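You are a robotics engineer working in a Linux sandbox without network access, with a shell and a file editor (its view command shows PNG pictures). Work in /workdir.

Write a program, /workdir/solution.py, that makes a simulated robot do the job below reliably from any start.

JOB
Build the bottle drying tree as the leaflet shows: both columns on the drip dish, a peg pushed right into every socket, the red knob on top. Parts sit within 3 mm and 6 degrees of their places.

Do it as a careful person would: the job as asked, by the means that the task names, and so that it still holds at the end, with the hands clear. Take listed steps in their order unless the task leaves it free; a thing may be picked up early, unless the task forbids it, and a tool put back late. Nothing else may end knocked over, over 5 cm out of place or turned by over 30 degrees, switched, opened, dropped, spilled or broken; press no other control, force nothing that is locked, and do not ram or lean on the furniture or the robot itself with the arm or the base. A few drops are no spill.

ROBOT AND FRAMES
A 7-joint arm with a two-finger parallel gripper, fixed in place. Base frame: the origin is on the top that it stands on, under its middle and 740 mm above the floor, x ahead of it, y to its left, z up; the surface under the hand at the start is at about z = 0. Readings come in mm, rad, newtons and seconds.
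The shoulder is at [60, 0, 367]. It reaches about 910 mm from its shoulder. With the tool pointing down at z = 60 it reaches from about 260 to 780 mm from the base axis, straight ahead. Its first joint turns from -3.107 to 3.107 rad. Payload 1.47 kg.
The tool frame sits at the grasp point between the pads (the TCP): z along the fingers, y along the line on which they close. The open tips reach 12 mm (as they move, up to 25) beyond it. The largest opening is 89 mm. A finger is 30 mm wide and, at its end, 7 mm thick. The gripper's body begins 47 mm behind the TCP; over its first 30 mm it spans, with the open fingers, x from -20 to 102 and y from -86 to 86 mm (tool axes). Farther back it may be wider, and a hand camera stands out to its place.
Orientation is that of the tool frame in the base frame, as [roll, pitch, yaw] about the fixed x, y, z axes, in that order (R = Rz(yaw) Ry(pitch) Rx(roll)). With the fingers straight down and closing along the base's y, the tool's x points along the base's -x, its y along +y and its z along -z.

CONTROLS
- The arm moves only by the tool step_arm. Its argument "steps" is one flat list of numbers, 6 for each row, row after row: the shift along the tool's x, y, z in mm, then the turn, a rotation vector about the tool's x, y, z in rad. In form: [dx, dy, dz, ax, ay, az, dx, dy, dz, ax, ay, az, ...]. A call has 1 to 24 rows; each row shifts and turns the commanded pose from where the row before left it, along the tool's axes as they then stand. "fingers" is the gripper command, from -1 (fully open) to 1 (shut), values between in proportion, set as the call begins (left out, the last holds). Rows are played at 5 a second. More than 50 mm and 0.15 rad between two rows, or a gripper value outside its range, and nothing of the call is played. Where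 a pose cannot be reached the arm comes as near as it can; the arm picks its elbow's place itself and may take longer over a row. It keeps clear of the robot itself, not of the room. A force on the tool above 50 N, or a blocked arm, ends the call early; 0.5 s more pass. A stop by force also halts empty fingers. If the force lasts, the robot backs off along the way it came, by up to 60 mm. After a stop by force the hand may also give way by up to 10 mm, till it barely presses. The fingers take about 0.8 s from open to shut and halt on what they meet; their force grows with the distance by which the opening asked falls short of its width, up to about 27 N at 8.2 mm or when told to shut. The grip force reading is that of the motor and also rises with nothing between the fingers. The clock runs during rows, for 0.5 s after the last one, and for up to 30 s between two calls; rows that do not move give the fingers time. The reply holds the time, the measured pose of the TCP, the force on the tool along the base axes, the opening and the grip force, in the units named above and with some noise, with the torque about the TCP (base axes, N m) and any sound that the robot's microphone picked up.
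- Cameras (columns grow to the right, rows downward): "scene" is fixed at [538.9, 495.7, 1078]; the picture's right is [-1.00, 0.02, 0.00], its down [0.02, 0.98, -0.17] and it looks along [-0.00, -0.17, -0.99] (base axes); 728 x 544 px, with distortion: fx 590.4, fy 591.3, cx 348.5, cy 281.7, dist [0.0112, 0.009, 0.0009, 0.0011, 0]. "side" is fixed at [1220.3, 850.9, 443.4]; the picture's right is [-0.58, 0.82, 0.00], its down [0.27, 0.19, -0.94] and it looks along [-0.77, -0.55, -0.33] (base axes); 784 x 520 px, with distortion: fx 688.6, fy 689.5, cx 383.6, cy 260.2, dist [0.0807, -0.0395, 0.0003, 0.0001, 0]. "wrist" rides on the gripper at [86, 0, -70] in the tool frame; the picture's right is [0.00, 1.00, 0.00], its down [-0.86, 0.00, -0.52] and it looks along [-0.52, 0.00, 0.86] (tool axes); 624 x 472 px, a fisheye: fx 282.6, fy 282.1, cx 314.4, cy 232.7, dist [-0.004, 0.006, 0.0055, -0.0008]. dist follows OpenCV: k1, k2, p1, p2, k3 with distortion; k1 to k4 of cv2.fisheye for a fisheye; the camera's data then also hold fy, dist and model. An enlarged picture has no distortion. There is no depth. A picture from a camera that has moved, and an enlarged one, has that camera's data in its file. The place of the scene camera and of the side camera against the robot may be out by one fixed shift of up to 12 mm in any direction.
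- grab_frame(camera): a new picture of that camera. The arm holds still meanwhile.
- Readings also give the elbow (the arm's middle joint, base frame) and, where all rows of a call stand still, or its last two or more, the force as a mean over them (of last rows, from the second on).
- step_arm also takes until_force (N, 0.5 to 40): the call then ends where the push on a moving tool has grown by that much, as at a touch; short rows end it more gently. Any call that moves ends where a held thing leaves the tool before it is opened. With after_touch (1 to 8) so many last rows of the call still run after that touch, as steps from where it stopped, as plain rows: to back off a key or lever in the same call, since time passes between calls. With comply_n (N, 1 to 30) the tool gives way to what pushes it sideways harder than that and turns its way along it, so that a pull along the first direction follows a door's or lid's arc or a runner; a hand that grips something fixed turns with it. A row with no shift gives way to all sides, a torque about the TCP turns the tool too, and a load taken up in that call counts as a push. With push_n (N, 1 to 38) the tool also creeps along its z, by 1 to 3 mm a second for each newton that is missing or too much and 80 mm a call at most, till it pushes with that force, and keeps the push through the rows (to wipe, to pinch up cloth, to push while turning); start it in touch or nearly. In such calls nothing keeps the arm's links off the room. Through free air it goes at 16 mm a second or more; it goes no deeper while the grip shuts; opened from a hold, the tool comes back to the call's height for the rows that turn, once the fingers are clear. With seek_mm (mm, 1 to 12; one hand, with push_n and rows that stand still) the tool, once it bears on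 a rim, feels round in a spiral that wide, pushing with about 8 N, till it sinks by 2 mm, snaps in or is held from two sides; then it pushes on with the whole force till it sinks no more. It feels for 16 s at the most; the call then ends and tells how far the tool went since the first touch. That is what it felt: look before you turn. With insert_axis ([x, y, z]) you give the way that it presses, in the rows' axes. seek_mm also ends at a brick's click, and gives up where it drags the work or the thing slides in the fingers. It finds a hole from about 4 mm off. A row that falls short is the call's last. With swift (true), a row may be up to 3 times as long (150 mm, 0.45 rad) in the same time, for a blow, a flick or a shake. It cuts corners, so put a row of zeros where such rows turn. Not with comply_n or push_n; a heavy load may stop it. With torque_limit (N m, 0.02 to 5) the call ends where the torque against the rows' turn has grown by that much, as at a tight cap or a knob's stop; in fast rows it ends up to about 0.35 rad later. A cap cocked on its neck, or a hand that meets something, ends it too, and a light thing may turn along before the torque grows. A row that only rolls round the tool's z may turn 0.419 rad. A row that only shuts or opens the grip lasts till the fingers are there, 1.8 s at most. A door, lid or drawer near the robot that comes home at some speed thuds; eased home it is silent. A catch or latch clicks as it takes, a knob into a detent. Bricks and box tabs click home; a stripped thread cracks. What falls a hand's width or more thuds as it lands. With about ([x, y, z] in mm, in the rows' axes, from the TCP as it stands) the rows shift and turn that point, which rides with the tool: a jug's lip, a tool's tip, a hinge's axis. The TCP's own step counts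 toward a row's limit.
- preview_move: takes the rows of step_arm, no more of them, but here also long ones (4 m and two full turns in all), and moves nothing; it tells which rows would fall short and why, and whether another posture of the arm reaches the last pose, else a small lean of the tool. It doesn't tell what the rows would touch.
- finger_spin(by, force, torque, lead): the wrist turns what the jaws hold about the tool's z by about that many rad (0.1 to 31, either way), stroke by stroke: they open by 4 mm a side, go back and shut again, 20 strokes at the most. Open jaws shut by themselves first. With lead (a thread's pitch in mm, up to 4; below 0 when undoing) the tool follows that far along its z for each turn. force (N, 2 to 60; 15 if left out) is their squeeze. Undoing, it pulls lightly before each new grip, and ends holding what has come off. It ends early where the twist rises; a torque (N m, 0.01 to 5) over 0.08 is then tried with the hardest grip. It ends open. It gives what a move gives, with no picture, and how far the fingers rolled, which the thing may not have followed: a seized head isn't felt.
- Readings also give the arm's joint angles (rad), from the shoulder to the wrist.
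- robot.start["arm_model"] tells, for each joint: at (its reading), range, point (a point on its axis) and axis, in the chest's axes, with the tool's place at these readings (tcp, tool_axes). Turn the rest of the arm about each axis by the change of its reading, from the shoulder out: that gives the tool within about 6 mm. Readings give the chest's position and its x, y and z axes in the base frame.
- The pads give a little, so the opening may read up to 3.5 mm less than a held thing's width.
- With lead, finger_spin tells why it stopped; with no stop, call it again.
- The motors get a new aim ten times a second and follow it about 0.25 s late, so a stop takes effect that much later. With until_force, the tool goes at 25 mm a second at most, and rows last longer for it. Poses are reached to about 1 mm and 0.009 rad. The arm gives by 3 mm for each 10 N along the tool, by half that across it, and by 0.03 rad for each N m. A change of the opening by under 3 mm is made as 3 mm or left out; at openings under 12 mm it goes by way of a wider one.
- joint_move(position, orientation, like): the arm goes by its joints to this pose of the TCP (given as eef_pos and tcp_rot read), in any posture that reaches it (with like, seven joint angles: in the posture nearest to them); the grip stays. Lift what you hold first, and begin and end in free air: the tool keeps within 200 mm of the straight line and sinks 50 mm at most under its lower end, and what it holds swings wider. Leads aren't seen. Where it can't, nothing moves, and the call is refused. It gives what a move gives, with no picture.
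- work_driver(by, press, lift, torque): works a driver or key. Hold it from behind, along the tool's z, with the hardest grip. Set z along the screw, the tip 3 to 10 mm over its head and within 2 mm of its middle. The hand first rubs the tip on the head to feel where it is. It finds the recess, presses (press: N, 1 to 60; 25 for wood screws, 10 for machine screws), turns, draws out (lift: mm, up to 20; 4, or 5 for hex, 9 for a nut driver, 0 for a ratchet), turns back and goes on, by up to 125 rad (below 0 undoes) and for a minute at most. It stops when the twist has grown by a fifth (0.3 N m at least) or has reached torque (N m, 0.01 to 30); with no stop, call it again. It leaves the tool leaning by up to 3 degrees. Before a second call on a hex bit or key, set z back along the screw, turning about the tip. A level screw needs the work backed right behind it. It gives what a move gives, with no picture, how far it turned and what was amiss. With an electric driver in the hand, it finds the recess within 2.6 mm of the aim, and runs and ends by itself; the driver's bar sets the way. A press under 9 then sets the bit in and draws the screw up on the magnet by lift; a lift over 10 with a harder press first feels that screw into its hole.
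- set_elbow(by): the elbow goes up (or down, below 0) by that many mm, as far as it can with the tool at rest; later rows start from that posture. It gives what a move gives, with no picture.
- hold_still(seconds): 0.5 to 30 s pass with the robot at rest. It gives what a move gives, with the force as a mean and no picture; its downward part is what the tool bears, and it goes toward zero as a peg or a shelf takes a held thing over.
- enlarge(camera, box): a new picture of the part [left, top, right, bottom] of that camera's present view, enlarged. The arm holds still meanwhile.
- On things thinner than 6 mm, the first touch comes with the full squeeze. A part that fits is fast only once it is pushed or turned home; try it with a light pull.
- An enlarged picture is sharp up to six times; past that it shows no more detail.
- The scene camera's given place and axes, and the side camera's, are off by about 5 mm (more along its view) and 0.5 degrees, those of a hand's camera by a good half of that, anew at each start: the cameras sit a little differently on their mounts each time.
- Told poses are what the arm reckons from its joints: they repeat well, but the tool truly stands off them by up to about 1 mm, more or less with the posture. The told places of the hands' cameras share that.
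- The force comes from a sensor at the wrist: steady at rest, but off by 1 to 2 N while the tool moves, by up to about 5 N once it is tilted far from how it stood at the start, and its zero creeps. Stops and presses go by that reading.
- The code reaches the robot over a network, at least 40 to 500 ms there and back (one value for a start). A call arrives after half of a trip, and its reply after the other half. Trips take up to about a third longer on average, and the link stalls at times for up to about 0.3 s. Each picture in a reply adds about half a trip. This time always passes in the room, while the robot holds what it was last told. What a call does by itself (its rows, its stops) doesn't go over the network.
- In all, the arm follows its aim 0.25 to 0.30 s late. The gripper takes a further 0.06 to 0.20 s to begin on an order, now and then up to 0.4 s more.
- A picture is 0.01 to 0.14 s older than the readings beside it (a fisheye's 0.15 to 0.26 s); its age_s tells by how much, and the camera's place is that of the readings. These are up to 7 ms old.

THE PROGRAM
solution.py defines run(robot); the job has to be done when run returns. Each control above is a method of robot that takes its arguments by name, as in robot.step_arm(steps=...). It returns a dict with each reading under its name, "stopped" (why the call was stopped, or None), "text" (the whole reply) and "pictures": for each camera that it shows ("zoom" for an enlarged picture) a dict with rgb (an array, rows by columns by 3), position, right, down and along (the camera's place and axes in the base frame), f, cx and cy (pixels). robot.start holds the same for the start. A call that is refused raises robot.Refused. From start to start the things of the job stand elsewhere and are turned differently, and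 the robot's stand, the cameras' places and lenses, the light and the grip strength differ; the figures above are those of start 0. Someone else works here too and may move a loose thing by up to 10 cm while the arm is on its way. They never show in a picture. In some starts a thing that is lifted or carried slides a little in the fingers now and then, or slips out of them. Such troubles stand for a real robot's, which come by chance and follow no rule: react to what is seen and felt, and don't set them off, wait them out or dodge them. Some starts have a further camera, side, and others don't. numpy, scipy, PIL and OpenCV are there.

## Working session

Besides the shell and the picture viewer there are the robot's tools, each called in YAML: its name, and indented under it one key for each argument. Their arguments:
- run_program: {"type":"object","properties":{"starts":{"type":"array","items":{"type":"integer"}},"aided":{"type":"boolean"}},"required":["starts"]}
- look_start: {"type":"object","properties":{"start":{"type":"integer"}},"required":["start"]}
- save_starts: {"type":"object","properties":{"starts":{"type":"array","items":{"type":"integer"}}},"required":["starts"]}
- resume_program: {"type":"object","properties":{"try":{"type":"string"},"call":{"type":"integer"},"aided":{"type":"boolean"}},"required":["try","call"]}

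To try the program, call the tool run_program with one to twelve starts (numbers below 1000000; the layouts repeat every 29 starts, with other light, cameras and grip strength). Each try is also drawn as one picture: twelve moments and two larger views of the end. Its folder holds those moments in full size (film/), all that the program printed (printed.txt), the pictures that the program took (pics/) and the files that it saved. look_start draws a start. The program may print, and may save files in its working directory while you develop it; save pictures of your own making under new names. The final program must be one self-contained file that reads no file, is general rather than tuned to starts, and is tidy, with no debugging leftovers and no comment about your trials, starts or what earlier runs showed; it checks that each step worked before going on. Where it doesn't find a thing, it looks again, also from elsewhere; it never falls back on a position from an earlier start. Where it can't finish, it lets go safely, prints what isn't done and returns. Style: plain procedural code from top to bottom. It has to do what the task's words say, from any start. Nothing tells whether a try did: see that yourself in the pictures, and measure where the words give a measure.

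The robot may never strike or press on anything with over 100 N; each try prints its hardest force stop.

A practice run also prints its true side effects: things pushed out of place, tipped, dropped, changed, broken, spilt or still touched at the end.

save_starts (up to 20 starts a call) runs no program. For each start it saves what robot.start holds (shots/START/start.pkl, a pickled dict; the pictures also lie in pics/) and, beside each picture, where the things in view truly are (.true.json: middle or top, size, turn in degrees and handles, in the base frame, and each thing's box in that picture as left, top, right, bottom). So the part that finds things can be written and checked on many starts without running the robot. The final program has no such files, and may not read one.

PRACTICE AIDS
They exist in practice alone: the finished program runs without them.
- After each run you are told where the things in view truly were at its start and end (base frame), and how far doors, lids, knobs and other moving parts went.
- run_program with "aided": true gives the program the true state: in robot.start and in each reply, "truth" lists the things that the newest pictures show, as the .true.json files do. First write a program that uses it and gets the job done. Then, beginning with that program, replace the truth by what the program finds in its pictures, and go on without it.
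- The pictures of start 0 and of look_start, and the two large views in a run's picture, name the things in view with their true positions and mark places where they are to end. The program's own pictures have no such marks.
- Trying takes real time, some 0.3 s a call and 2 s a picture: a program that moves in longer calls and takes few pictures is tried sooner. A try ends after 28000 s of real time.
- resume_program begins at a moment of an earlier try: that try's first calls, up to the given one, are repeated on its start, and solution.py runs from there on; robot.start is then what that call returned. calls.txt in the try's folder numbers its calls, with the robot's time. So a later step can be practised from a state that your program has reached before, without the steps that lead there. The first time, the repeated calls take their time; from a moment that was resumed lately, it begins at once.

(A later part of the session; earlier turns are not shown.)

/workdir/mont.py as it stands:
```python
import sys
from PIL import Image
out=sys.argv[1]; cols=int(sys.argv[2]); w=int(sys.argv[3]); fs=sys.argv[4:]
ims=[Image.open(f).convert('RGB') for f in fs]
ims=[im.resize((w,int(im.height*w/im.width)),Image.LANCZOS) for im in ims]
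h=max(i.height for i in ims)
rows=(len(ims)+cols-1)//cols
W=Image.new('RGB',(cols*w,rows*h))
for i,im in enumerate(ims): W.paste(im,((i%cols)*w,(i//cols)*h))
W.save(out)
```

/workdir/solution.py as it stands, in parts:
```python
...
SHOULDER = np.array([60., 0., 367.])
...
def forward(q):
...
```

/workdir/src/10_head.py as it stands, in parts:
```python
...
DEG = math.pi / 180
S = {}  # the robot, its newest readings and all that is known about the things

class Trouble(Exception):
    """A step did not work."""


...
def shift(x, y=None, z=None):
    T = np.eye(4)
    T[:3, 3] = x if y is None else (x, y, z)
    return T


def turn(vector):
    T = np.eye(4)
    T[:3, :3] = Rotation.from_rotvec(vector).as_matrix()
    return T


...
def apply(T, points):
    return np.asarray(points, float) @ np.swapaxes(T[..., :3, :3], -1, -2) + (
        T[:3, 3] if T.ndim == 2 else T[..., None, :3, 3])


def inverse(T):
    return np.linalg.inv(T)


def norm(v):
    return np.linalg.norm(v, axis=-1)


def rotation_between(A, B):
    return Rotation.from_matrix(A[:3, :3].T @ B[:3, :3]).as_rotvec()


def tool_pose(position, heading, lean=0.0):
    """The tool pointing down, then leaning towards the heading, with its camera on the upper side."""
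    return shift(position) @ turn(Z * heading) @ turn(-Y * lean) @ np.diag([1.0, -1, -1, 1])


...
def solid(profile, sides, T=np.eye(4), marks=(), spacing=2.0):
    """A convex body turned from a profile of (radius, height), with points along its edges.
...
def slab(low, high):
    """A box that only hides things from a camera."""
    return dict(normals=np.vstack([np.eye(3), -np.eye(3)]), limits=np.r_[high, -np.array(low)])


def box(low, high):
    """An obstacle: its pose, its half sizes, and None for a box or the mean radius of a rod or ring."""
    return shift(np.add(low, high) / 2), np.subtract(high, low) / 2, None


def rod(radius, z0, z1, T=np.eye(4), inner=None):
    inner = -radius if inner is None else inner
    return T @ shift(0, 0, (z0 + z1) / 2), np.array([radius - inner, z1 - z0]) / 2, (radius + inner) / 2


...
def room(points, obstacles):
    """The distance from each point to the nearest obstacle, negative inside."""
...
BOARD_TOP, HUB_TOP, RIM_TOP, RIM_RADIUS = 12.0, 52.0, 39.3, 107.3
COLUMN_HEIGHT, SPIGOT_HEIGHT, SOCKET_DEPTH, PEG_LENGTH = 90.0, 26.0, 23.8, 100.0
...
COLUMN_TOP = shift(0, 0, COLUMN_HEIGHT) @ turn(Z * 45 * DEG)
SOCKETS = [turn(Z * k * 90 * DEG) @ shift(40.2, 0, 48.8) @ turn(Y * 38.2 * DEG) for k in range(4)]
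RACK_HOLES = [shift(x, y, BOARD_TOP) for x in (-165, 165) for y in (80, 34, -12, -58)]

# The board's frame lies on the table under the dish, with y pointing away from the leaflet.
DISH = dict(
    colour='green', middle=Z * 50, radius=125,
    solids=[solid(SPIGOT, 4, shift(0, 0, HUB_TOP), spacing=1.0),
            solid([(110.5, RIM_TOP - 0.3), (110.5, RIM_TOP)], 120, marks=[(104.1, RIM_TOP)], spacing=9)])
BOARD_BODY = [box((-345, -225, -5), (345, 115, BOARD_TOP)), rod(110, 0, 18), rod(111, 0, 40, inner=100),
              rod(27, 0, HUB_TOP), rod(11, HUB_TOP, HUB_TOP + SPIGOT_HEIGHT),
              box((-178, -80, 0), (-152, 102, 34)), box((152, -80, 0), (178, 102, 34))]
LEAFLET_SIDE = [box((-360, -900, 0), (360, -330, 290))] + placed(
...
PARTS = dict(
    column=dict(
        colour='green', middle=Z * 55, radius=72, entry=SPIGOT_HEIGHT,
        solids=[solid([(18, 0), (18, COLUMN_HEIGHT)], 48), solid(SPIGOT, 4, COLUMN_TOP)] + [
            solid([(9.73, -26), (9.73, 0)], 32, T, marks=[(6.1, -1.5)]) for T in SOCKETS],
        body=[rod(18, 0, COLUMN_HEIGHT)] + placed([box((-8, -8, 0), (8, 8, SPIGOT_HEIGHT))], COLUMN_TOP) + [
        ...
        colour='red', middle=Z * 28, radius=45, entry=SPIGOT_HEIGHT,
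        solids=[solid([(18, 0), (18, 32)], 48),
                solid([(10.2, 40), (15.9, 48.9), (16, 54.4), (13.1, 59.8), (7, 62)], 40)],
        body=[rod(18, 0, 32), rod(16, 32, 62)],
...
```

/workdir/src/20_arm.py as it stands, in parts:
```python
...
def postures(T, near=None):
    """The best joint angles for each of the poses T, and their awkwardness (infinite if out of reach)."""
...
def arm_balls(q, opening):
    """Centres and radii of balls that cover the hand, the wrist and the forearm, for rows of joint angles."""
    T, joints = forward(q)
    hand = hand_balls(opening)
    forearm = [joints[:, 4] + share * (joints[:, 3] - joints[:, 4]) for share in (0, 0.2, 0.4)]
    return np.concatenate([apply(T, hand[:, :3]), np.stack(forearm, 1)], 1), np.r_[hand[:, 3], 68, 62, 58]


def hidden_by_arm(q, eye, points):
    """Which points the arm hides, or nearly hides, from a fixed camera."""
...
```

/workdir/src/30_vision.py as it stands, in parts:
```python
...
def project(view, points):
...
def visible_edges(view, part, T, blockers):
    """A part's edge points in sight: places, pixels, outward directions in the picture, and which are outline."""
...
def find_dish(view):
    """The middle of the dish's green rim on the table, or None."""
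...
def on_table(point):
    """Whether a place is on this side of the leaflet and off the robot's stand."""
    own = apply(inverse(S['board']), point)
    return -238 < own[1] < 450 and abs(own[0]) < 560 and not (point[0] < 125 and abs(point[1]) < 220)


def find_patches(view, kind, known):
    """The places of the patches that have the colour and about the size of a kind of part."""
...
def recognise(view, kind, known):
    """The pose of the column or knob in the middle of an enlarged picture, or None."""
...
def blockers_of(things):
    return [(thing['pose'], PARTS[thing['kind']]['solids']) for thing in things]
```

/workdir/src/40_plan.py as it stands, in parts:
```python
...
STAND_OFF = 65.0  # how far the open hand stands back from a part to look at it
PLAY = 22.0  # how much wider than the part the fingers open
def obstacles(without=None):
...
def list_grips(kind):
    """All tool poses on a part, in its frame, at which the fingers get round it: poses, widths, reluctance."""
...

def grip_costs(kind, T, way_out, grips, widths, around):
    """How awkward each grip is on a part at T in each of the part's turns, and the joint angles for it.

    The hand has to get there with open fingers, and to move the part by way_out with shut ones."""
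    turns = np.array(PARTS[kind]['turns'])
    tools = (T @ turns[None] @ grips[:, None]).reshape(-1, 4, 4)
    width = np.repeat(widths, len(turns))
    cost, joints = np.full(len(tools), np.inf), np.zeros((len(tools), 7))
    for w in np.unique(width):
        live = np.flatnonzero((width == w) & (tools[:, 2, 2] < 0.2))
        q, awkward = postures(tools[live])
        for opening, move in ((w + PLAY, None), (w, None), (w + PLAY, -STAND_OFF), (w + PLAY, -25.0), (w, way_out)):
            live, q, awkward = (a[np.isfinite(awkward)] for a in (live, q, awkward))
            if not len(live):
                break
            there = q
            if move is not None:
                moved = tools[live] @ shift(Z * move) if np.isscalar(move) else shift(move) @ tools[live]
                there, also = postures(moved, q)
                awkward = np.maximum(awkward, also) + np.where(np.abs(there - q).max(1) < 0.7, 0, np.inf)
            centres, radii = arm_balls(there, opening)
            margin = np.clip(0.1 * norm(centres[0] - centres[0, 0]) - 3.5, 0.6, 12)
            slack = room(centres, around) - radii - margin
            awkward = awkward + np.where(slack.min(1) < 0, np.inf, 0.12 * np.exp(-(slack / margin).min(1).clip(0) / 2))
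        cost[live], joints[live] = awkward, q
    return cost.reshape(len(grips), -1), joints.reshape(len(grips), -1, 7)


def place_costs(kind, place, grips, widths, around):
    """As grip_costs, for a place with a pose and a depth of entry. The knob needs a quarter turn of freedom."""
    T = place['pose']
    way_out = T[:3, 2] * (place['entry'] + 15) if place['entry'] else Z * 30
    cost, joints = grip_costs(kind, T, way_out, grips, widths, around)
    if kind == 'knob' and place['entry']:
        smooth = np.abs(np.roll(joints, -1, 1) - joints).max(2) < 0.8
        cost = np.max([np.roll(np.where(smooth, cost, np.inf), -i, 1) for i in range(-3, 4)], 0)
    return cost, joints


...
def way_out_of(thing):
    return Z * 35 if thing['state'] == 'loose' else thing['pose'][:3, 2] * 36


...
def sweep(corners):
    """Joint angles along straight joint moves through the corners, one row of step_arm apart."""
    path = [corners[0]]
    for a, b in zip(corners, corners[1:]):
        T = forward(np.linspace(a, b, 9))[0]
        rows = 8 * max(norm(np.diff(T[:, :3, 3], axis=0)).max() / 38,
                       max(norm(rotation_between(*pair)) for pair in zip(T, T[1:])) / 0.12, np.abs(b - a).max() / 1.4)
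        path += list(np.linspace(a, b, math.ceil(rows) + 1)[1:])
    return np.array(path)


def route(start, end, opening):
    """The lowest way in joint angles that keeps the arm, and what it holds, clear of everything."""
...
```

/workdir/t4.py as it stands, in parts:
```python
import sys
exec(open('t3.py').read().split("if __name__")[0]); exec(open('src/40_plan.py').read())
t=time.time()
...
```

View /workdir/pics/a.png

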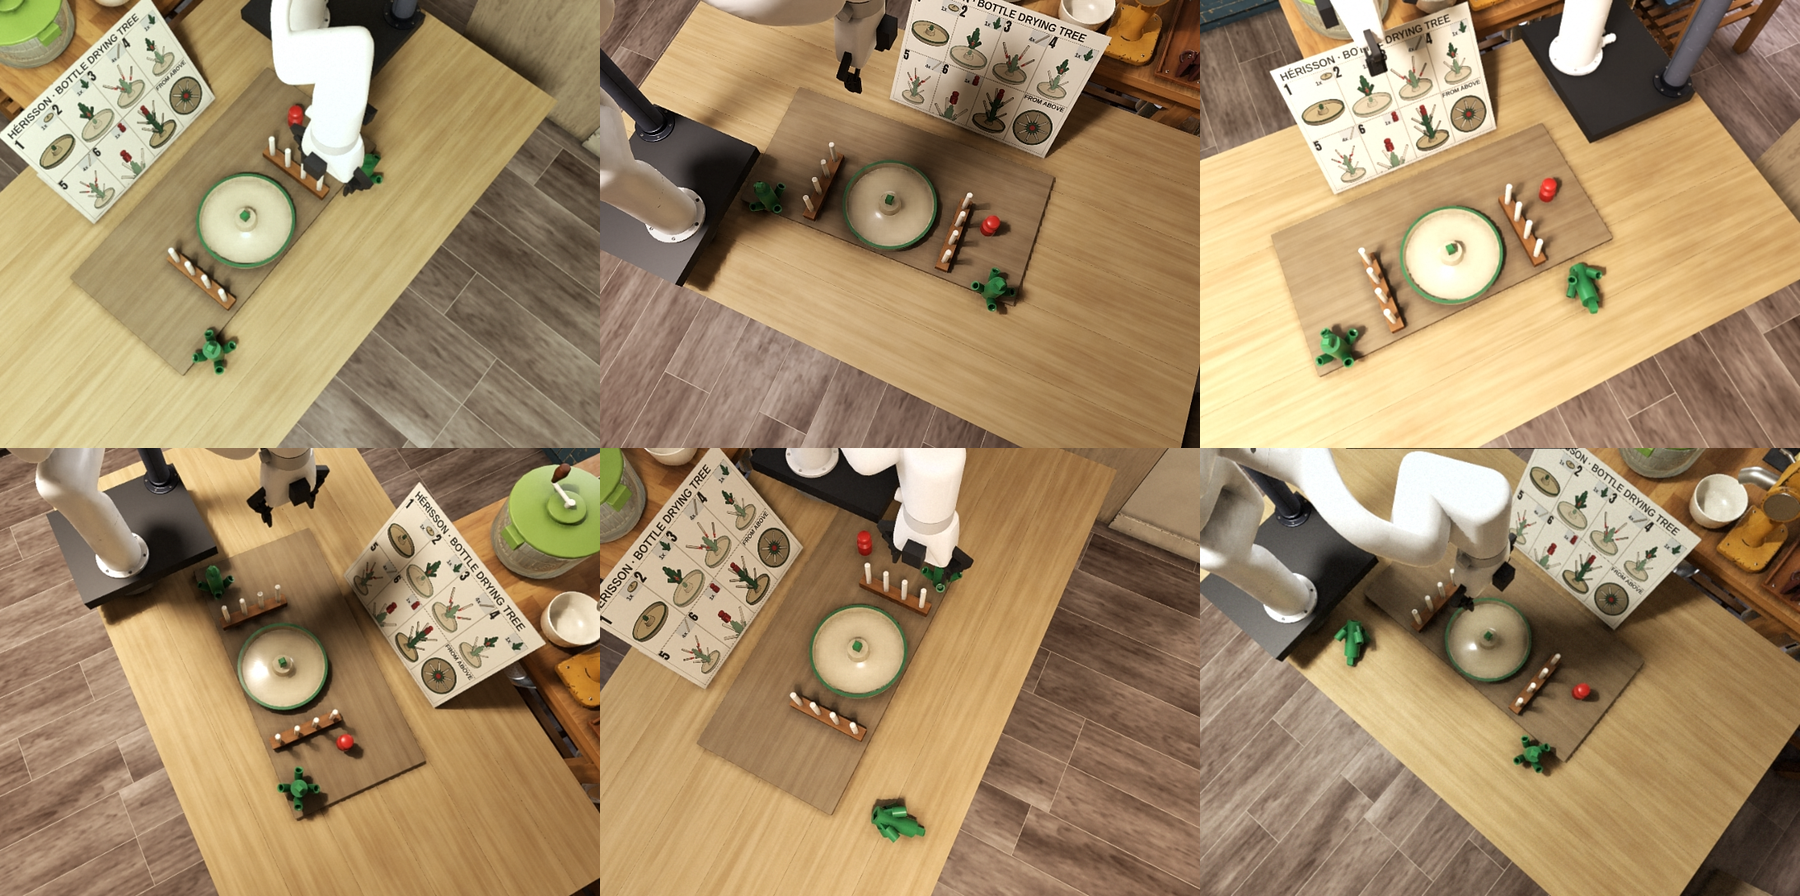

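```bash
cd /workdir && python3 - <<'E'
import re
p='src/10_head.py'; s=open(p).read()
s=s.replace('''        solids=[solid([(18, 0), (18, 32)], 48),
                solid([(10.2, 40), (15.9, 48.9), (16, 54.4), (13.1, 59.8), (7, 62)], 40)],''','''        solids=[solid([(17.9, 0), (17.9, 31.8), (6.8, 39.4)], 48),
                solid([(6.8, 39.4), (15.9, 45.8), (15.9, 55.4), (14.4, 58.2), (12.4, 59.6), (7, 61.9)], 40)],''')
s=s.replace('''RACK_HOLES = [shift(x, y, BOARD_TOP) for x in (-165, 165) for y in (80, 34, -12, -58)]
''','''RACK_HOLES = [shift(x, y, BOARD_TOP) for x in (-165, 165) for y in (80.5, 34.5, -11.5, -57.5)]
RACKS = [((x - 13, -80, 0), (x + 13, 103, 34)) for x in (-165, 165)]

# The leaflet's steps: the kind of part, the earlier step that carries it (None: the dish) and its place on that.
PEG_SEATS = [T @ shift(0, 0, -SOCKET_DEPTH) for T in SOCKETS]
STEPS = [('column', None, shift(0, 0, HUB_TOP)), *[('peg', 0, T) for T in PEG_SEATS],
         ('column', 0, COLUMN_TOP), *[('peg', 5, T) for T in PEG_SEATS], ('knob', 5, COLUMN_TOP)]
''')
s=s.replace('''rod(11, HUB_TOP, HUB_TOP + SPIGOT_HEIGHT),
              box((-178, -80, 0), (-152, 102, 34)), box((152, -80, 0), (178, 102, 34))]''','''rod(11, HUB_TOP, HUB_TOP + SPIGOT_HEIGHT), *[box(*rack) for rack in RACKS]]''')
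s=s.replace('''class Trouble(Exception):
    """A step did not work."""
''','''class Trouble(Exception):
    """A step did not work."""
''')
open(p,'w').write(s)
p='src/30_vision.py'; s=open(p).read()
s=s.replace('''    return [(thing['pose'], PARTS[thing['kind']]['solids']) for thing in things]
''','''    racks = [(S['board'], [slab(*rack) for rack in RACKS])]
    return racks + [(thing['pose'], PARTS[thing['kind']]['solids']) for thing in things]
''')
open(p,'w').write(s)
p='src/40_plan.py'; s=open(p).read()
s=s.replace('''        path += list(np.linspace(a, b, math.ceil(rows) + 1)[1:])
''','''        if rows > 0:
            path += [*np.linspace(a, b, math.ceil(rows) + 1)[1:], b]
''')
open(p,'w').write(s)
E
cat > src/50_move.py <<'E'
# ---------------------------------------------------------------- moving

def note(reply):
    """Keeps the readings of a reply, and where a held thing now is."""
    S['tool'] = shift(reply['eef_pos']) @ turn(Rotation.from_euler('xyz', reply['tcp_rot']).as_rotvec())
    S['q'], S['opening'] = np.array(reply['joint angles']), reply['opening']
    held = S['held']
    if held:
        held['pose'] = S['tool'] @ held['in_hand']
        if S['opening'] < held['width'] - 5:
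            S['held'] = None
            forget(held)
            raise Trouble(f'the {held["kind"]} slipped out of the fingers')
    return reply.get('stopped')


def forget(thing):
    """Strikes a thing off the list, and keeps where it last was."""
    S['things'] = [other for other in S['things'] if other is not thing]
    S['missing'].append(thing)


def play(poses, **options):
    """Takes the tool through poses that are a row apart. Returns why it was stopped, or None."""
    poses = list(poses)
    for first in range(0, len(poses), 23):
        chain = [S['tool'], *poses[first:first + 23]]
        rows = [np.r_[(inverse(a) @ b)[:3, 3], rotation_between(a, b)] for a, b in zip(chain, chain[1:])]
        over = max(norm(rows[0][:3]) / 49, norm(rows[0][3:]) / 0.148)
        if over > 1:
            return 'the arm is off its way'
        stopped = note(S['robot'].step_arm(steps=np.r_[np.concatenate(rows), np.zeros(6)].tolist(), **options))
        if stopped:
            return stopped
    return None


def glide(T, stride=25.0, **options):
    """Moves the tool straight to a pose, by at most stride mm a row."""
    start = S['tool']
    move, spin = T[:3, 3] - start[:3, 3], rotation_between(start, T)
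    count = max(1, math.ceil(max(norm(move) / stride, norm(spin) / 0.1)))
    return play([shift(move * i / count) @ start @ turn(spin * i / count) for i in range(1, count + 1)], **options)


def settle(T, tip=np.zeros(3)):
    """Corrects the tool's pose until a point of the tool frame is where it would be at T."""
    for _ in range(3):
        if norm(apply(T, tip) - apply(S['tool'], tip)) < 0.45 and norm(rotation_between(T, S['tool'])) < 0.006:
            break
        if glide(T):
            raise Trouble('the hand met something')


def finger_order(opening):
    return float(np.clip(1 - 2 * opening / 89, -1, 1))


def set_fingers(opening):
    note(S['robot'].step_arm(steps=[0.0] * 6, fingers=finger_order(opening)))


def swing_to(q):
    """Brings the arm into a posture by a joint move, which needs plenty of free air."""
    T = forward(q[None])[0][0]
    try:
        stopped = note(S['robot'].joint_move(position=T[:3, 3].tolist(), like=q.tolist(),
                                             orientation=Rotation.from_matrix(T[:3, :3]).as_euler('xyz').tolist()))
    except S['robot'].Refused as refusal:
        stopped = str(refusal)
    if stopped:
        raise Trouble(f'the arm could not change its posture: {stopped}')


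def travel(q, opening=None):
    """Goes to a posture by a clear way, while the fingers go to an opening."""
    options = {} if opening is None else dict(fingers=finger_order(opening))
    start, cost = (value[0] for value in postures(S['tool'][None], S['q']))
    if not np.isfinite(cost) or np.abs(start - S['q']).max() > 0.6:
        glide(shift(Z * max(380 - S['tool'][2, 3], 0)) @ S['tool'])
        start = parking_places()[0]
        swing_to(start)
    path = route(start, q, max(S['opening'], opening or 0))
    stopped = play(forward(path)[0][min(1, len(path) - 1):], **options)
    if stopped or norm(forward(q[None])[0][0, :3, 3] - S['tool'][:3, 3]) > 15:
        raise Trouble(f'the arm did not get there: {stopped}')


def parking_places():
    """Postures with the hand high and drawn in, the nearest first."""
    q, cost = postures(np.array([tool_pose((SHOULDER[0] + 300 * math.cos(a), 300 * math.sin(a), 430), a)
                                 for a in np.linspace(-0.9, 1.7, 7)]))
    return sorted(q[np.isfinite(cost)], key=lambda place: abs(place[0] - S['q'][0]))


def clear_the_view(points):
    """Moves the arm, if need be, to where it hides the fewest of the points from the scene camera."""
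    eye = lens('scene')['pose'][:3, 3]
    places = [S['q'], *parking_places()]
    best = int(np.argmin([hidden_by_arm(q, eye, points).mean() + 0.002 * i for i, q in enumerate(places)]))
    if best:
        travel(places[best])


def viewpoint(point, heading=0.0, lean=0.5, distance=260.0):
    """Points the wrist camera at a place, about as asked. The heading counts from straight away from the robot."""
    mount, outward = S['mount'], math.atan2(point[1], point[0] - SHOULDER[0])
    ways = [(share, more, farther) for share in (1, 0.7, 0.4, 0) for more in (0, -0.25, 0.25, -0.5, 0.5, 0.8)
            for farther in (0, 50, 110)]
    q, cost = postures(np.array([
        tool_pose(point, outward + share * heading, lean + more) @ shift(-apply(mount, Z * (distance + farther)))
        for share, more, farther in ways]))
    cost += [2 * (1 - share) + 2 * abs(more) + farther / 60 for share, more, farther in ways]
    centres, radii = arm_balls(q, 89)
    cost[(room(centres, obstacles()) - radii).min(1) < 20] = np.inf
    if not np.isfinite(cost.min()):
        raise Trouble('the wrist camera cannot get there')
    travel(q[cost.argmin()], None if S['held'] else 89)


# ---------------------------------------------------------------- taking pictures

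def lens(name):
    """A camera as it stands now, with its first picture."""
    view = camera(S['robot'].start['pictures'][name], name)
    if name == 'wrist':
        view['pose'] = S['tool'] @ S['mount'] @ S['correction']['wrist']
    return view


def grab(name):
    return camera(S['robot'].grab_frame(camera=name)['pictures'][name], name)


def zoom(name, points, margin):
    """An enlarged picture of some points and a margin round them."""
    view = lens(name)
    size = np.array(view['rgb'].shape[1::-1])
    points = np.atleast_2d(points)
    uv = project(view, points)
    spare = margin * view['f'] / norm(points - view['pose'][:3, 3])[:, None]
    low, high = (uv - spare).min(0), (uv + spare).max(0)
    half = min(max((high - low).max() / 2, size[0] / 12), size[1] / 2 - 1, 0.72 * view['f'])
    middle = np.clip((low + high) / 2, half, size - half)
    corners = [int(round(value)) for value in (*(middle - half), *(middle + half))]
    return camera(S['robot'].enlarge(camera=name, box=corners)['pictures']['zoom'], name)


def corners_of(part, T):
    return apply(T, np.vstack([body['corners'] for body in part['solids']]))


def measure(view, thing, doubt, frame=None):
    """Fits a known thing to a picture. Returns its pose and the share of its edges that were found."""
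    others = [other for other in S['things'] if other is not thing]
    try:
        return fit(view, PARTS[thing['kind']], thing['pose'], doubt, blockers_of(others), frame)
    except Trouble:
        return thing['pose'], 0.0


E
cat > src/60_task.py <<'E'
# ---------------------------------------------------------------- the board and the loose parts

ANYTHING_ON_THE_TABLE = [box((-2000, -2000, 0), (2000, 2000, 135))]


def table_points():
    """Places all over the part of the table on which the work may lie."""
    return apply(S['board'], [(x, y, 40) for x in range(-400, 401, 50) for y in range(-200, 301, 50)])


def search_for_dish():
    """The rough place of the dish, from the scene camera or else from the wrist camera."""
    point = find_dish(lens('scene'))
    for q in parking_places()[::2]:
        if point is not None:
            break
        travel(q)
        point = find_dish(grab('scene'))
        point = find_dish(grab('wrist')) if point is None else point
    if point is None:
        raise Trouble('the drip dish is nowhere to be seen')
    return point


def best_fit(view, part, guesses, doubt):
    return max((fit(view, part, T, doubt) for T in guesses), key=lambda result: result[1])


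def locate_board():
    """Finds the board by the dish and the racked pegs, and calibrates both cameras on the dish."""
    point = search_for_dish()
    viewpoint(point + Z * 50, distance=430)
    wide = zoom('wrist', point + Z * 50, 270)
    point = find_dish(wide)
    if point is None:
        raise Trouble('the wrist camera does not see the drip dish')
    T = fit(wide, DISH, shift(point), [3, 3, 4, 0.004, 0.004, 0.001])[0]
    close = zoom('wrist', apply(T, Z * 65), 30)
    T = best_fit(close, DISH, [T @ turn(Z * a * DEG) for a in (0, 30, 60)], [1.5, 1.5, 2, 0.003, 0.003, 0.2])[0]
    peg = PARTS['peg']['solids'][0]
    pegs = dict(colour=None, middle=Z * 50, solids=[solid([(6, 22), (6, 98), (4, PEG_LENGTH)], 24, hole, spacing=5)
                                                    for hole in RACK_HOLES])
    board, share = best_fit(wide, pegs, [T @ turn(Z * k * 90 * DEG) for k in range(4)], [1, 1, 2, 0.003, 0.003, 0.04])
    if share < 0.4:
        raise Trouble('the pegs are not in their racks')
    S['board'] = level(board)
    views = []
    for heading, lean in ((None, None), (1.6, 0.0), (0.0, 0.8), (-1.6, 0.0)):
        if heading is not None:
            viewpoint(apply(S['board'], Z * 60), heading, lean, 240)
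            close = zoom('wrist', apply(S['board'], Z * 62), 35)
        T, share = fit(close, DISH, S['board'], [3, 3, 2, 0.005, 0.005, 0.03])
        if share < 0.5:
            raise Trouble('the drip dish is not where it was')
        views.append((close, T))
    views.append((wide, fit(wide, DISH, S['board'], [2, 2, 2, 0.005, 0.005, 0.005])[0]))
    correction, S['board'], misfit = calibrate(views, S['board'])
    if misfit > 0.8:
        raise Trouble('the pictures of the drip dish do not agree')
    S['correction']['wrist'] = correction
    S['things'] = [dict(kind='peg', pose=S['board'] @ hole, state='racked') for hole in RACK_HOLES]
    clear_the_view(table_points())
    view = zoom('scene', apply(S['board'], Z * 40), 170)
    point = find_dish(view)
    if point is not None:
        T, share = fit(view, DISH, shift(point - S['board'][:3, 3]) @ S['board'], [4, 4, 12, 0.001, 0.001, 0.001])
        if share > 0.4:
            S['correction']['scene'] = inverse(view['told']) @ S['board'] @ inverse(T) @ view['pose']


def level(T):
    return shift(T[:3, 3]) @ turn(Z * math.atan2(T[1, 0], T[0, 0]))


def count(kind):
    """How many parts of a kind are still to be found."""
    return sum(step[0] == kind for step in STEPS) - sum(thing['kind'] == kind for thing in S['things'])


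def add_thing(kind, T):
    if T is not None and on_table(T[:3, 3]):
        S['things'].append(dict(kind=kind, pose=T, state='loose'))
        S['missing'] = [thing for thing in S['missing'] if thing['kind'] != kind or count(kind)]


def scan(view):
    """Adds the columns and the knob that a picture shows and that are not known yet."""
    for kind in ('column', 'knob'):
        for point in find_patches(view, kind, S['things']) if count(kind) else []:
            if count(kind):
                add_thing(kind, recognise(zoom(view['name'], point, PARTS[kind]['radius'] + 25), kind, S['things']))


def survey():
    """Finds all parts whose place is not known: with the scene camera, and then with the wrist camera."""
    S['unknown'] = ANYTHING_ON_THE_TABLE
    clear_the_view(table_points())
    scan(grab('scene'))
    for x, y in ((-250, 100), (250, 100), (0, 0), (-250, -120), (250, -120), (0, 280)):
        if not count('column') and not count('knob'):
            break
        viewpoint(apply(S['board'], (x, y, 40)), distance=420)
        scan(grab('wrist'))
    S['unknown'] = []


# ---------------------------------------------------------------- picking and placing

def goal_of(step):
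    kind, carrier, seat = STEPS[step]
    base = S['board'] if carrier is None else S['fitted'][carrier]['pose']
    return dict(pose=base @ seat, entry=PARTS[kind]['entry'], state='fitted', step=step)


def offset(kind, T, goal):
    """How far a part at T is from a pose: in mm at its foot, and in rad whichever way round it is."""
    if kind == 'column':
        angle = min(norm(rotation_between(T, goal @ symmetry)) for symmetry in PARTS[kind]['turns'])
    else:
        angle = math.acos(min(T[:3, 2] @ goal[:3, 2], 1))
    return norm(T[:3, 3] - goal[:3, 3]), angle


def approach(thing, goal):
    """Brings the open hand in front of a thing and measures it there. Returns the grip to take."""
    kind = thing['kind']
    part = PARTS[kind]
    for _ in range(4):
        choice, before = choose_grip(thing, goal), thing['pose']
        tool = before @ choice['tool'] @ shift(0, 0, -STAND_OFF)
        travel(postures(tool[None], choice['q'])[0][0], choice['width'] + PLAY)
        loose = thing['state'] == 'loose'
        view = zoom('wrist', corners_of(part, before), 20 if loose else 10)
        T, share = measure(view, thing, [6, 6, 3, 0.04, 0.04, 0.1] if loose else [1.5, 1.5, 1, 0.02, 0.02, 0.02])
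        if share < 0.55:
            forget(thing)
            raise Trouble(f'the {kind} is not where it was')
        thing['pose'] = T
        if kind != 'column':
            thing['pose'] = T = T @ turn(Z * rotation_between(T, before)[2])
        if norm(apply(T @ choice['tool'], Z * 12) - apply(before @ choice['tool'], Z * 12)) < 12 \
                and norm(rotation_between(T, before)) < 10 * DEG:
            return choice
    raise Trouble(f'the {kind} does not stay put')


def pick(thing, choice):
    """Takes hold of a thing from the stand-off and lifts it out of where it was."""
    kind, tool = thing['kind'], thing['pose'] @ choice['tool']
    glide(tool @ shift(0, 0, -STAND_OFF + 10))
    if glide(tool, until_force=7.0):
        glide(tool @ shift(0, 0, -STAND_OFF))
        raise Trouble(f'the hand met something on its way to the {kind}')
    settle(tool)
    set_fingers(0)
    if not -4.5 < S['opening'] - choice['width'] < 2.5:
        set_fingers(choice['width'] + PLAY)
        glide(tool @ shift(0, 0, -STAND_OFF))
        forget(thing)
        raise Trouble(f'the fingers did not get the {kind}')
    way_out = way_out_of(thing)
    in_hand = inverse(S['tool']) @ thing['pose']
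    in_hand[1, 3] -= apply(in_hand, Z * apply(choice['tool'], Z * 12)[2])[1]
    thing.update(state='held', in_hand=in_hand, width=S['opening'])
    S['held'] = thing
    if glide(shift(way_out) @ S['tool'], until_force=20.0):
        raise Trouble(f'the {kind} does not come free')


def hover(place):
    """Carries the held thing to just before a place. Returns the turn of it that suits the arm there."""
    thing = S['held']
    kind, grip = thing['kind'], inverse(thing['in_hand'])
    width = min(S['grips'][kind][1], key=lambda w: abs(w - thing['width']))
    cost, joints = (a[0] for a in place_costs(kind, place, grip[None], np.array([width]), obstacles(), leeway=2.5))
    cost = cost + 0.05 * norm(joints - S['q'])
    if not np.isfinite(cost.min()):
        raise Trouble(f'the {kind} cannot be put there with this grip')
    symmetry = PARTS[kind]['turns'][cost.argmin()]
    tool = shift(way_into(place)) @ place['pose'] @ symmetry @ grip
    travel(postures(tool[None], joints[cost.argmin()])[0][0])
    return symmetry


def measure_held(view):
    """Finds out how the held thing sits in the fingers now."""
    thing = S['held']
    pads = S['tool'] @ shift(0, 0, 14)
    spin = 0.06 if thing['kind'] == 'column' else 0.02
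    for wider in (1, 3):
        T, share = measure(view, thing, [2 * wider, 0.5, 3 * wider, 0.015, 0.05 * wider, spin], pads)
        if share > 0.6:
            break
    if share < 0.4:
        raise Trouble(f'the {thing["kind"]} is not to be seen in the hand')
    thing.update(pose=T, in_hand=inverse(S['tool']) @ T)


def measure_carrier(view, step):
    """Finds out where the dish or the column that takes a step's part now is."""
    carrier = STEPS[step][1]
    if carrier is None:
        T, share = fit(view, DISH, S['board'], [2, 2, 0.3, 0.001, 0.001, 0.005], blockers_of(S['things']))
        if share > 0.4:
            S['board'] = T
    else:
        T, share = measure(view, S['fitted'][carrier], [1.5, 1.5, 0.7, 0.012, 0.012, 0.04])
        if share > 0.4:
            S['fitted'][carrier]['pose'] = T
    if share <= 0.4:
        raise Trouble('the tree is not where it was')


def carrier_corners(step):
    carrier = STEPS[step][1]
    if carrier is None:
        return corners_of(DISH, S['board'])
    return corners_of(PARTS['column'], S['fitted'][carrier]['pose'])


def depth_left(place):
    """How far the held thing still has to go along the axis of its place."""
    return apply(inverse(place['pose']), S['held']['pose'][:3, 3])[2]


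def push_home(place, force):
    axis = place['pose'][:3, 2]
    return glide(shift(-axis * (depth_left(place) + 5)) @ S['tool'], until_force=force)


def twist_on(place):
    """Turns the knob, lightly pressed on its square spigot, till it drops on."""
    raise Trouble('stop here')


def put(place):
    """Puts the held thing in a place, lets go and stands back."""
    thing = S['held']
    kind, step = thing['kind'], place.get('step')
    symmetry = hover(place)
    for _ in range(3):
        points = corners_of(PARTS[kind], thing['pose'])
        view = zoom('wrist', points if step is None else np.vstack([points, carrier_corners(step)]), 8)
        measure_held(view)
        if step is not None:
            measure_carrier(view, step)
            place = goal_of(step)
        tool = place['pose'] @ symmetry @ inverse(thing['in_hand'])
        axis = place['pose'][:3, 2]
        if norm(rotation_between(tool, S['tool'])) > 6 * DEG:
            symmetry = hover(place)
            continue
        before = shift(axis * (place['entry'] + 6)) @ tool
        glide(before)
        settle(before, thing['in_hand'][:3, 3])
        push_home(place, 7.0)
        if kind == 'knob' and place['entry'] and depth_left(place) > 10:
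            twist_on(place)
        if place['entry'] and depth_left(place) > 1.5:
            push_home(place, 10.0)
        if depth_left(place) < (2.0 if place['entry'] else 8.0):
            break
        glide(shift(way_into(place)) @ tool)
    else:
        raise Trouble(f'the {kind} does not go into its place')
    release(place['state'])
    if step is not None:
        S['fitted'][step] = thing


def release(state):
    thing, S['held'] = S['held'], None
    thing['state'] = state
    set_fingers(thing['width'] + PLAY)
    glide(S['tool'] @ shift(0, 0, -STAND_OFF))


def inspect(step):
    """Looks at a fitted part and at what carries it. Returns whether it sits in its place."""
    thing = S['fitted'][step]
    kind = thing['kind']
    view = zoom('wrist', np.vstack([corners_of(PARTS[kind], thing['pose']), carrier_corners(step)]), 8)
    measure_carrier(view, step)
    goal = goal_of(step)['pose']
    T, share = measure(view, thing, [1, 1, 2.5, 0.025, 0.025, 0.04], thing['pose'])
    distance, angle = offset(kind, T, goal)
    thing['pose'] = T
    return share > 0.45 and distance < 2.5 and angle < 5 * DEG


def do_step(step):
    """Fetches a part for one step of the leaflet and fits it."""
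    kind = STEPS[step][0]
    spare = [thing for thing in S['things'] if thing['kind'] == kind and thing['state'] != 'fitted']
    if not spare:
        raise Trouble(f'no {kind} is to be found')
    thing = min(spare, key=lambda t: norm(t['pose'][:2, 3] - SHOULDER[:2]))
    for _ in range(4):
        choice = approach(thing, goal_of(step))
        pick(thing, choice)
        put(choice['place'])
        if thing['state'] == 'fitted':
            break
    if not inspect(step):
        raise Trouble(f'the {kind} does not sit right')


def run(robot):
    S.clear()
    S.update(robot=robot, correction=dict(scene=np.eye(4), wrist=np.eye(4)), board=None, things=[], missing=[],
             held=None, fitted=[None] * len(STEPS), unknown=[box((-2000, -2000, 0), (2000, 2000, 290))],
             grips={kind: list_grips(kind) for kind in PARTS})
    note(robot.start)
    S['mount'] = inverse(S['tool']) @ camera(robot.start['pictures']['wrist'], 'wrist')['told']
    glide(shift(Z * max(380 - S['tool'][2, 3], 0)) @ S['tool'], fingers=-1.0)
    locate_board()
    survey()
    for step in range(len(STEPS)):
        do_step(step)
    travel(parking_places()[0], 89)
E
python3 - <<'E'
p='/workdir/src/60_task.py'; s=open(p).read()
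s=s.replace("    peg = PARTS['peg']['solids'][0]\n","")
s=s.replace("""    S['board'] = level(board)
""","""    S['board'], S['unknown'] = level(board), ANYTHING_ON_THE_TABLE
""")
open(p,'w').write(s)
p='/workdir/src/40_plan.py'; s=open(p).read()
s=s.replace("def grip_costs(kind, T, way_out, grips, widths, around):","def grip_costs(kind, T, way_out, grips, widths, around, leeway=0.0):")
s=s.replace("slack = room(centres, around) - radii - margin\n","slack = room(centres, around) - radii - margin + leeway\n")
s=s.replace("def place_costs(kind, place, grips, widths, around):","def way_into(place):\n    return place['pose'][:3, 2] * (place['entry'] + 15) if place['entry'] else Z * 30\n\n\ndef place_costs(kind, place, grips, widths, around, leeway=0.0):")
s=s.replace("""    T = place['pose']
    way_out = T[:3, 2] * (place['entry'] + 15) if place['entry'] else Z * 30
    cost, joints = grip_costs(kind, T, way_out, grips, widths, around)
""","""    cost, joints = grip_costs(kind, place['pose'], way_into(place), grips, widths, around, leeway)
""")
open(p,'w').write(s)
E
cat > dbg.py <<'E'

# ======== debug wrappers (not part of the final program)
import time as _time, pickle as _pickle, traceback as _tb
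np.set_printoptions(precision=1,suppress=True,linewidth=200)
_D=dict(n=0,views=[],clock=0,last=None)
def _p(T): return '%s t%.1f h%.0f y%.1f'%(T[:3,3],np.degrees(np.arccos(min(1,T[2,2]))),np.degrees(np.arctan2(T[1,2],T[0,2])),np.degrees(np.arctan2(T[1,0],T[0,0])))
def _log(*a): print('[%d|%.0f]'%(_D['n'],_D['clock']),*a,flush=True)
class _Proxy:
    def __init__(s,r): s.r=r; s.start=r.start; s.Refused=r.Refused
    def __getattr__(s,name):
        def f(**k):
            _D['n']+=1
            r=getattr(s.r,name)(**k)
            _D['clock']=r.get('clock',_D['clock']); _D['last']=r
            if 'truth' in r and r['truth']: _D['truth']=r['truth']
            if r.get('stopped') and 'until_force' not in k: _log('STOP',name,r['stopped'])
            if 'out of reach' in str(r.get('text')): _log('REACH',name)
            return r
        return f
_camera=camera
def camera(picture,name):
    v=_camera(picture,name); v['id']=_D['n']; v['tool']=S['tool']; v['opening']=S['opening']; return v
_fit=fit
def fit(view,part,T,doubt,blockers=(),frame=None):
    R,share=_fit(view,part,T,doubt,blockers,frame)
    name=([k for k in PARTS if PARTS[k] is part]+['dish' if part is DISH else 'other'])[0]
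    _log('  fit',name,view['name'],view['id'],'%.2f'%share,_p(R),'moved',R[:3,3]-T[:3,3],'%.1fdeg'%np.degrees(norm(rotation_between(T,R))))
    if 'ov' not in view: view['ov']=view['rgb'].copy()
    if share>view.get('best_'+name,0) or view['name']=='wrist':
        if view['name']=='scene': view['ov']=view['rgb'].copy()
        view['best_'+name]=share
        for u in visible_edges(view,part,R,blockers)[1]: cv2.circle(view['ov'],tuple(np.int32(np.rint(u*16))),14,(255,0,255) if name!='peg' else (0,120,255),-1,cv2.LINE_AA,4)
        cv2.imwrite('ov_%03d.jpg'%view['id'],view['ov'][...,::-1])
    return R,share
_measure_held=measure_held
def measure_held(view):
    a=S['held']['in_hand']; _measure_held(view); b=S['held']['in_hand']
    d=b@inverse(a); _log('  in hand: slid',apply(d,Z*14)-Z*14,np.degrees(Rotation.from_matrix(d[:3,:3]).as_rotvec()))
_travel=travel
def travel(q,opening=None):
    c=_D['clock']; _travel(q,opening)
    if np.abs(S['q']-q).max()>.15: _log('  travel dq',np.round(S['q']-q,2).tolist(),'q',np.round(q,2).tolist())
_choose=choose_grip
def choose_grip(thing,goal,*a,**k):
    t=_time.process_time(); c=_choose(thing,goal,*a,**k); g=c['tool']
    _log('grip',thing['kind'],thing['state'],_p(thing['pose']),'cost%.1f w%d h%d lean%d'%(c['cost'],c['width'],apply(g,Z*12)[2],np.degrees(np.arccos(np.clip(-g[2,2],-1,1)))),'->','goal' if c['place'] is goal else _p(c['place']['pose']),'%.1fs'%(_time.process_time()-t))
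    return c
_push=push_home
def push_home(place,force):
    r=_push(place,force); _log('  push',force,'left %.1f'%depth_left(place),'lat',apply(inverse(place['pose']),S['held']['pose'][:3,3])[:2],'F',np.array(_D['last']['wrist_force'])@place['pose'][:3,:3],bool(r)); return r
_offset=offset
def offset(kind,T,goal):
    r=_offset(kind,T,goal); _log('  offset',kind,apply(inverse(goal),T[:3,3]),'%.1fdeg'%np.degrees(r[1])); return r
_calibrate=calibrate
def calibrate(v,b):
    r=_calibrate(v,b); _log('calib',r[0][:3,3],Rotation.from_matrix(r[0][:3,:3]).as_rotvec()*1000,_p(r[1]),'%.2f'%r[2]); return r
def _dump(name):
    _pickle.dump({k:v for k,v in S.items() if k not in('robot','grips')}|dict(start=dict(S['robot'].start)if name=='begin' else None),open('state_%s.pkl'%name,'wb'))
_do=do_step
def do_step(step):
    _log('==== step',step,STEPS[step][0]); _dump('%03d'%_D['n']); _do(step)
def _tinit(s,*a):
    Exception.__init__(s,*a); _log('TROUBLE',*a)
Trouble.__init__=_tinit
_run=run
def run(robot):
    t=_time.process_time()
    try: _run(_Proxy(robot))
    except Exception: print(_tb.format_exc()[-1500:])
    _dump('end'); _log('end; cpu %.0f'%(_time.process_time()-t))
E
cat > build.sh <<'E'
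#!/bin/sh
cd /workdir; cat src/[0-9]*.py > solution.py
[ "$1" = dbg ] && cat dbg.py >> solution.py
[ -n "$2" ] && cat $2 >> solution.py
python3 -c "import solution" ; rm -rf __pycache__
E
chmod +x build.sh; cp solution.py old_exp.py; ./build.sh dbg; tail -n3 src/*.py | cat -A | grep -c . ; wc -l src/*
```

```text
29
  189 src/10_head.py
  105 src/20_arm.py
  339 src/30_vision.py
  187 src/40_plan.py
  161 src/50_move.py
  319 src/60_task.py
 1300 total
```

run_program:
  starts: [0]

```text
start 0: the program ran to its end; ended at 113 s after 60 calls; force stops 0; side effects: none; picture: runs/011_start0/film.png
truly, at the start (base frame, mm): drip dish middle [532.0, 263.0, 45.0], turned -179.0 degrees; green column middle [861.0, 337.0, 70.0], turned 78.0 degrees; white peg middle [696.0, 345.0, 62.0], turned -179.0 degrees; white peg middle [696.0, 299.0, 62.0], turned -179.0 degrees; white peg middle [697.0, 253.0, 62.0], turned -179.0 degrees; white peg middle [697.0, 207.0, 62.0], turned -179.0 degrees; green column middle [242.0, 403.0, 58.0], turned 38.0 degrees; white peg middle [366.0, 342.0, 62.0], turned -179.0 degrees; white peg middle [366.0, 296.0, 62.0], turned -179.0 degrees; white peg middle [367.0, 250.0, 62.0], turned -179.0 degrees; white peg middle [367.0, 204.0, 62.0], turned -179.0 degrees; red top knob middle [263.0, 200.0, 43.0], turned -68.0 degrees; leaflet middle [538.0, -105.0, 133.0], turned 179.0 degrees; tree board middle [532.0, 208.0, 17.0], turned -179.0 degrees
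truly, at the end (base frame, mm): drip dish middle [532.0, 263.0, 45.0], turned -179.0 degrees; green column middle [861.0, 337.0, 70.0], turned 78.0 degrees; white peg middle [696.0, 345.0, 62.0], turned -179.0 degrees; white peg middle [696.0, 299.0, 62.0], turned -179.0 degrees; white peg middle [697.0, 253.0, 62.0], turned -179.0 degrees; white peg middle [697.0, 207.0, 62.0], turned -179.0 degrees; green column middle [531.0, 263.0, 110.0], turned 1.0 degrees; white peg middle [366.0, 342.0, 62.0], turned -179.0 degrees; white peg middle [366.0, 296.0, 62.0], turned -179.0 degrees; white peg middle [367.0, 250.0, 62.0], turned -179.0 degrees; white peg middle [589.0, 264.0, 121.0], turned 89.0 degrees; red top knob middle [263.0, 200.0, 43.0], turned -68.0 degrees; tree board middle [532.0, 208.0, 17.0], turned -179.0 degrees; leaflet middle [538.0, -105.0, 133.0], turned 179.0 degrees
truly, parts that move: cheese mill presser slides from 0 (shut) to 38 (open) mm: -0 at the start, -0 to -0 on the way, -0 at the end; cheese mill lid turns from 0 (shut) to 100 (open) degrees: -0 at the start, -0 to -0 on the way, -0 at the end; cheese mill crank turns from 0 (shut) to 360 (open) degrees: -0 at the start, -0 to -0 on the way, -0 at the end
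54]   travel dq [-0.56, 0.03, 0.56, -0.0, -0.12, 0.0, 0.09] q [1.14, 0.13, 0.0, 2.34, 0.02, 0.67, -0.31]
[25|54]   fit column wrist 25 0.91 [241.2 402.8   0.4] t0.2 h-76 y38.0 moved [-0.1 -2.2 -3.9] 0.7deg
[33|71]   travel dq [-0.23, 0.01, 0.26, -0.0, -0.13, 0.01, 0.08] q [0.51, 0.36, 0.0, 1.92, -0.01, 0.86, -0.29]
[34|71]   fit column wrist 34 0.82 [532.3 263.6  93.8] t0.2 h61 y0.8 moved [ 0.4  0.1 -0.1] 0.1deg
[34|71]   in hand: slid [0.5 0.3 0.1] [ 0.1 -0.1 -0. ]
[34|71]   fit dish wrist 34 0.94 [531.5 263.4   0.5] t0.0 h8 y0.6 moved [-0.1  0.1 -0.3] 0.0deg
[39|78]   push 7.0 left -0.7 lat [ 0.1 -0. ] F [-0.1  0.2  0.5] True
[42|81]   fit dish wrist 42 1.00 [531.3 263.2   0.5] t0.0 h-12 y0.6 moved [-0.2 -0.2 -0. ] 0.0deg
[42|81]   fit column wrist 42 0.85 [531.3 263.2  51.4] t0.1 h-148 y1.0 moved [-0.3 -0.2 -0.4] 0.3deg
[42|81]   offset column [-0.  -0.  -1.1] 0.3deg
[42|81] ==== step 1 peg
[42|81] grip peg racked [367.2 204.1  12.9] t0.0 h8 y0.6 cost0.7 w12 h82 lean27 -> goal 0.3s
[43|86]   travel dq [-0.48, 0.01, 0.48, 0.0, -0.05, -0.02, 0.03] q [0.28, 0.08, 0.0, 2.5, 0.65, 0.81, -2.34]
[44|86]   fit peg wrist 44 0.89 [367.2 204.7  13.4] t0.2 h-71 y0.6 moved [-0.   0.7  0.5] 0.2deg
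[51|102]   travel dq [-0.1, 0.0, 0.17, 0.0, -0.13, -0.02, 0.07] q [0.33, 0.84, 0.0, 1.21, 0.31, 1.27, -0.26]
[52|102]   fit peg wrist 52 0.78 [580.  264.1 112.3] t38.1 h1 y-88.9 moved [-0.7 -0.3  0. ] 0.2deg
[52|102]   in hand: slid [-0.6 -0.1  0.1] [-0.  -0.1 -0.2]
[52|102]   fit column wrist 52 0.77 [530.8 263.4  52. ] t0.1 h88 y1.0 moved [-0.5  0.2  0.6] 0.1deg
[57|109]   push 7.0 left 1.3 lat [0.4 0.3] F [-0.   0.   7.1] False
[60|112]   fit column wrist 60 0.78 [530.9 263.3  52.3] t0.1 h54 y1.0 moved [ 0.2 -0.1  0.3] 0.1deg
[60|112]   fit peg wrist 60 0.89 [560.  262.9  83.2] t38.4 h2 y-88.7 moved [ 2.6 -1.3  0.2] 0.8deg
[60|112]   offset peg [ 2.3 -0.9  2.8] 0.3deg
[60|112] TROUBLE the peg does not sit right
Traceback (most recent call last):
  File "solution.py", line 1368, in run
    try: _run(_Proxy(robot))
         ~~~~^^^^^^^^^^^^^^^
  File "solution.py", line 1299, in run
    do_step(step)
    ~~~~~~~^^^^^^
  File "solution.py", line 1361, in do_step
    _log('==== step',step,STEPS[step][0]); _dump('%03d'%_D['n']); _do(step)
                                                                  ~~~^^^^^^
  File "solution.py", line 1285, in do_step
    raise Trouble(f'the {kind} does not sit right')
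<run_path>.Trouble: the peg does not sit right

[60|112] end; cpu 10
```

```bash
cd /workdir && head -32 runs/011_start0/printed.txt | cut -c1-220; python3 mont.py pics/a.png 4 450 runs/011_start0/ov_*.jpg
```

```text
[4|11]   travel dq [0.48, -0.02, -0.47, 0.0, -0.17, 0.01, 0.12] q [0.54, -0.19, 0.0, 2.29, 0.0, 0.54, -0.0]
[5|11]   fit dish wrist 5 0.84 [530.7 264.7  -0.9] t0.1 h-63 y-0.0 moved [ 0.7  0.7 -0.9] 0.1deg
[6|11]   fit dish wrist 6 0.85 [530.8 264.7  -2.4] t0.1 h-24 y0.4 moved [ 0.1  0.  -1.6] 0.4deg
[6|11]   fit dish wrist 6 0.84 [530.8 264.8  -2.3] t0.1 h-60 y0.6 moved [ 0.1  0.2 -1.5] 29.4deg
[6|11]   fit dish wrist 6 0.84 [530.8 264.7  -2.3] t0.1 h-9 y90.4 moved [ 0.1  0.1 -1.5] 30.4deg
[6|11]   fit other wrist 5 0.75 [531.3 264.6  -1.3] t0.1 h-46 y0.5 moved [ 0.5 -0.1  1.2] 0.2deg
[6|11]   fit other wrist 5 0.04 [530.9 264.   -1.6] t0.1 h-19 y91.6 moved [ 0.1 -0.6  0.8] 1.3deg
[6|11]   fit other wrist 5 0.22 [531.2 264.3  -3.3] t0.1 h-33 y176.9 moved [ 0.4 -0.4 -0.8] 3.4deg
[6|11]   fit other wrist 5 0.03 [530.9 264.5  -2.1] t0.1 h-19 y-88.3 moved [ 0.1 -0.2  0.3] 1.3deg
[6|11]   fit dish wrist 6 0.89 [530.8 264.5  -2.7] t0.1 h48 y0.5 moved [-0.6 -0.  -1.4] 0.1deg
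[7|17]   travel dq [0.35, 0.03, -0.38, -0.01, 0.21, 0.01, -0.14] q [0.58, 0.4, 0.0, 1.92, -0.0, 0.82, -1.53]
[8|17]   fit dish wrist 8 0.98 [531.5 261.4  -2.2] t0.1 h48 y0.7 moved [ 0.2 -3.2 -0.9] 0.2deg
[9|22]   travel dq [-0.99, 0.36, 1.16, -0.06, 0.61, -0.16, -0.83] q [0.51, 0.29, 0.0, 2.77, -0.0, -0.72, 0.0]
[10|22]   fit dish wrist 10 0.94 [531.9 264.5  -1.4] t0.0 h-119 y0.6 moved [ 0.6 -0.1 -0.1] 0.1deg
[14|38]   travel dq [-0.6, 0.09, 0.66, -0.01, -0.38, 0.05, 0.26] q [0.44, 0.39, 0.0, 1.93, 0.0, 0.82, 1.53]
[15|38]   fit dish wrist 15 0.99 [531.8 265.2  -1.8] t0.1 h-159 y0.4 moved [ 0.5  0.6 -0.5] 0.1deg
[15|38]   fit dish wrist 5 0.84 [530.7 264.7  -0.9] t0.2 h-55 y0.5 moved [-0.6  0.1  0.4] 0.2deg
[15|38] calib [ 0.2  0.2 -2. ] [ 0.3  3.1 -0.5] [531.6 263.3   0.9] t0.0 h8 y0.6 0.25
[19|45]   fit dish scene 19 0.91 [523.6 277.8  -1.5] t0.0 h-20 y0.6 moved [-0.4 -0.2 -1.5] 0.0deg
[21|45]   fit column scene 21 0.93 [862.  336.2  11.1] t0.7 h-59 y77.7 moved [-1.2  1.5 -1.8] 2.4deg
[21|45]   fit column scene 21 0.18 [858.8 376.6  63.8] t113.0 h-82 y29.7 moved [ 0.   1.6 -1.2] 1.7deg
[21|45]   fit column scene 21 0.13 [849.3 293.4  65. ] t113.4 h67 y178.2 moved [-2.4  2.2  0. ] 3.5deg
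[22|45]   fit column scene 22 0.88 [241.3 405.    4.3] t0.7 h-59 y37.6 moved [-1.6  1.1  3.4] 2.5deg
[22|45]   fit column scene 22 0.13 [275.7 382.5  54. ] t114.0 h149 y-98.5 moved [-1.5  0.3  1.1] 1.3deg
[22|45]   fit column scene 22 0.19 [229.  444.4  52.9] t113.1 h-75 y36.3 moved [ 4.6  0.2 -0. ] 5.2deg
[23|45]   fit knob scene 23 0.89 [262.1 201.4  12.8] t0.7 h-25 y10.2 moved [-0.7  1.2 -0.1] 0.7deg
[23|45]   fit knob scene 23 0.21 [237.7 181.6  31.7] t90.0 h38 y56.9 moved [-2.4  1.   0.9] 2.1deg
[23|45]   fit knob scene 23 0.16 [276.7 218.2  32.5] t90.3 h-131 y41.6 moved [-1.7 -0.7  1.7] 1.0deg
[23|45] ==== step 0 column
[23|45] grip column loose [241.3 405.    4.3] t0.7 h-59 y37.6 cost0.1 w16 h105 lean0 -> goal 1.1s
[24|54]   travel dq [-0.56, 0.03, 0.56, -0.0, -0.12, 0.0, 0.09] q [1.14, 0.13, 0.0, 2.34, 0.02, 0.67, -0.31]
[25|54]   fit column wrist 25 0.91 [241.2 402.8   0.4] t0.2 h-76 y38.0 moved [-0.1 -2.2 -3.9] 0.7deg
```

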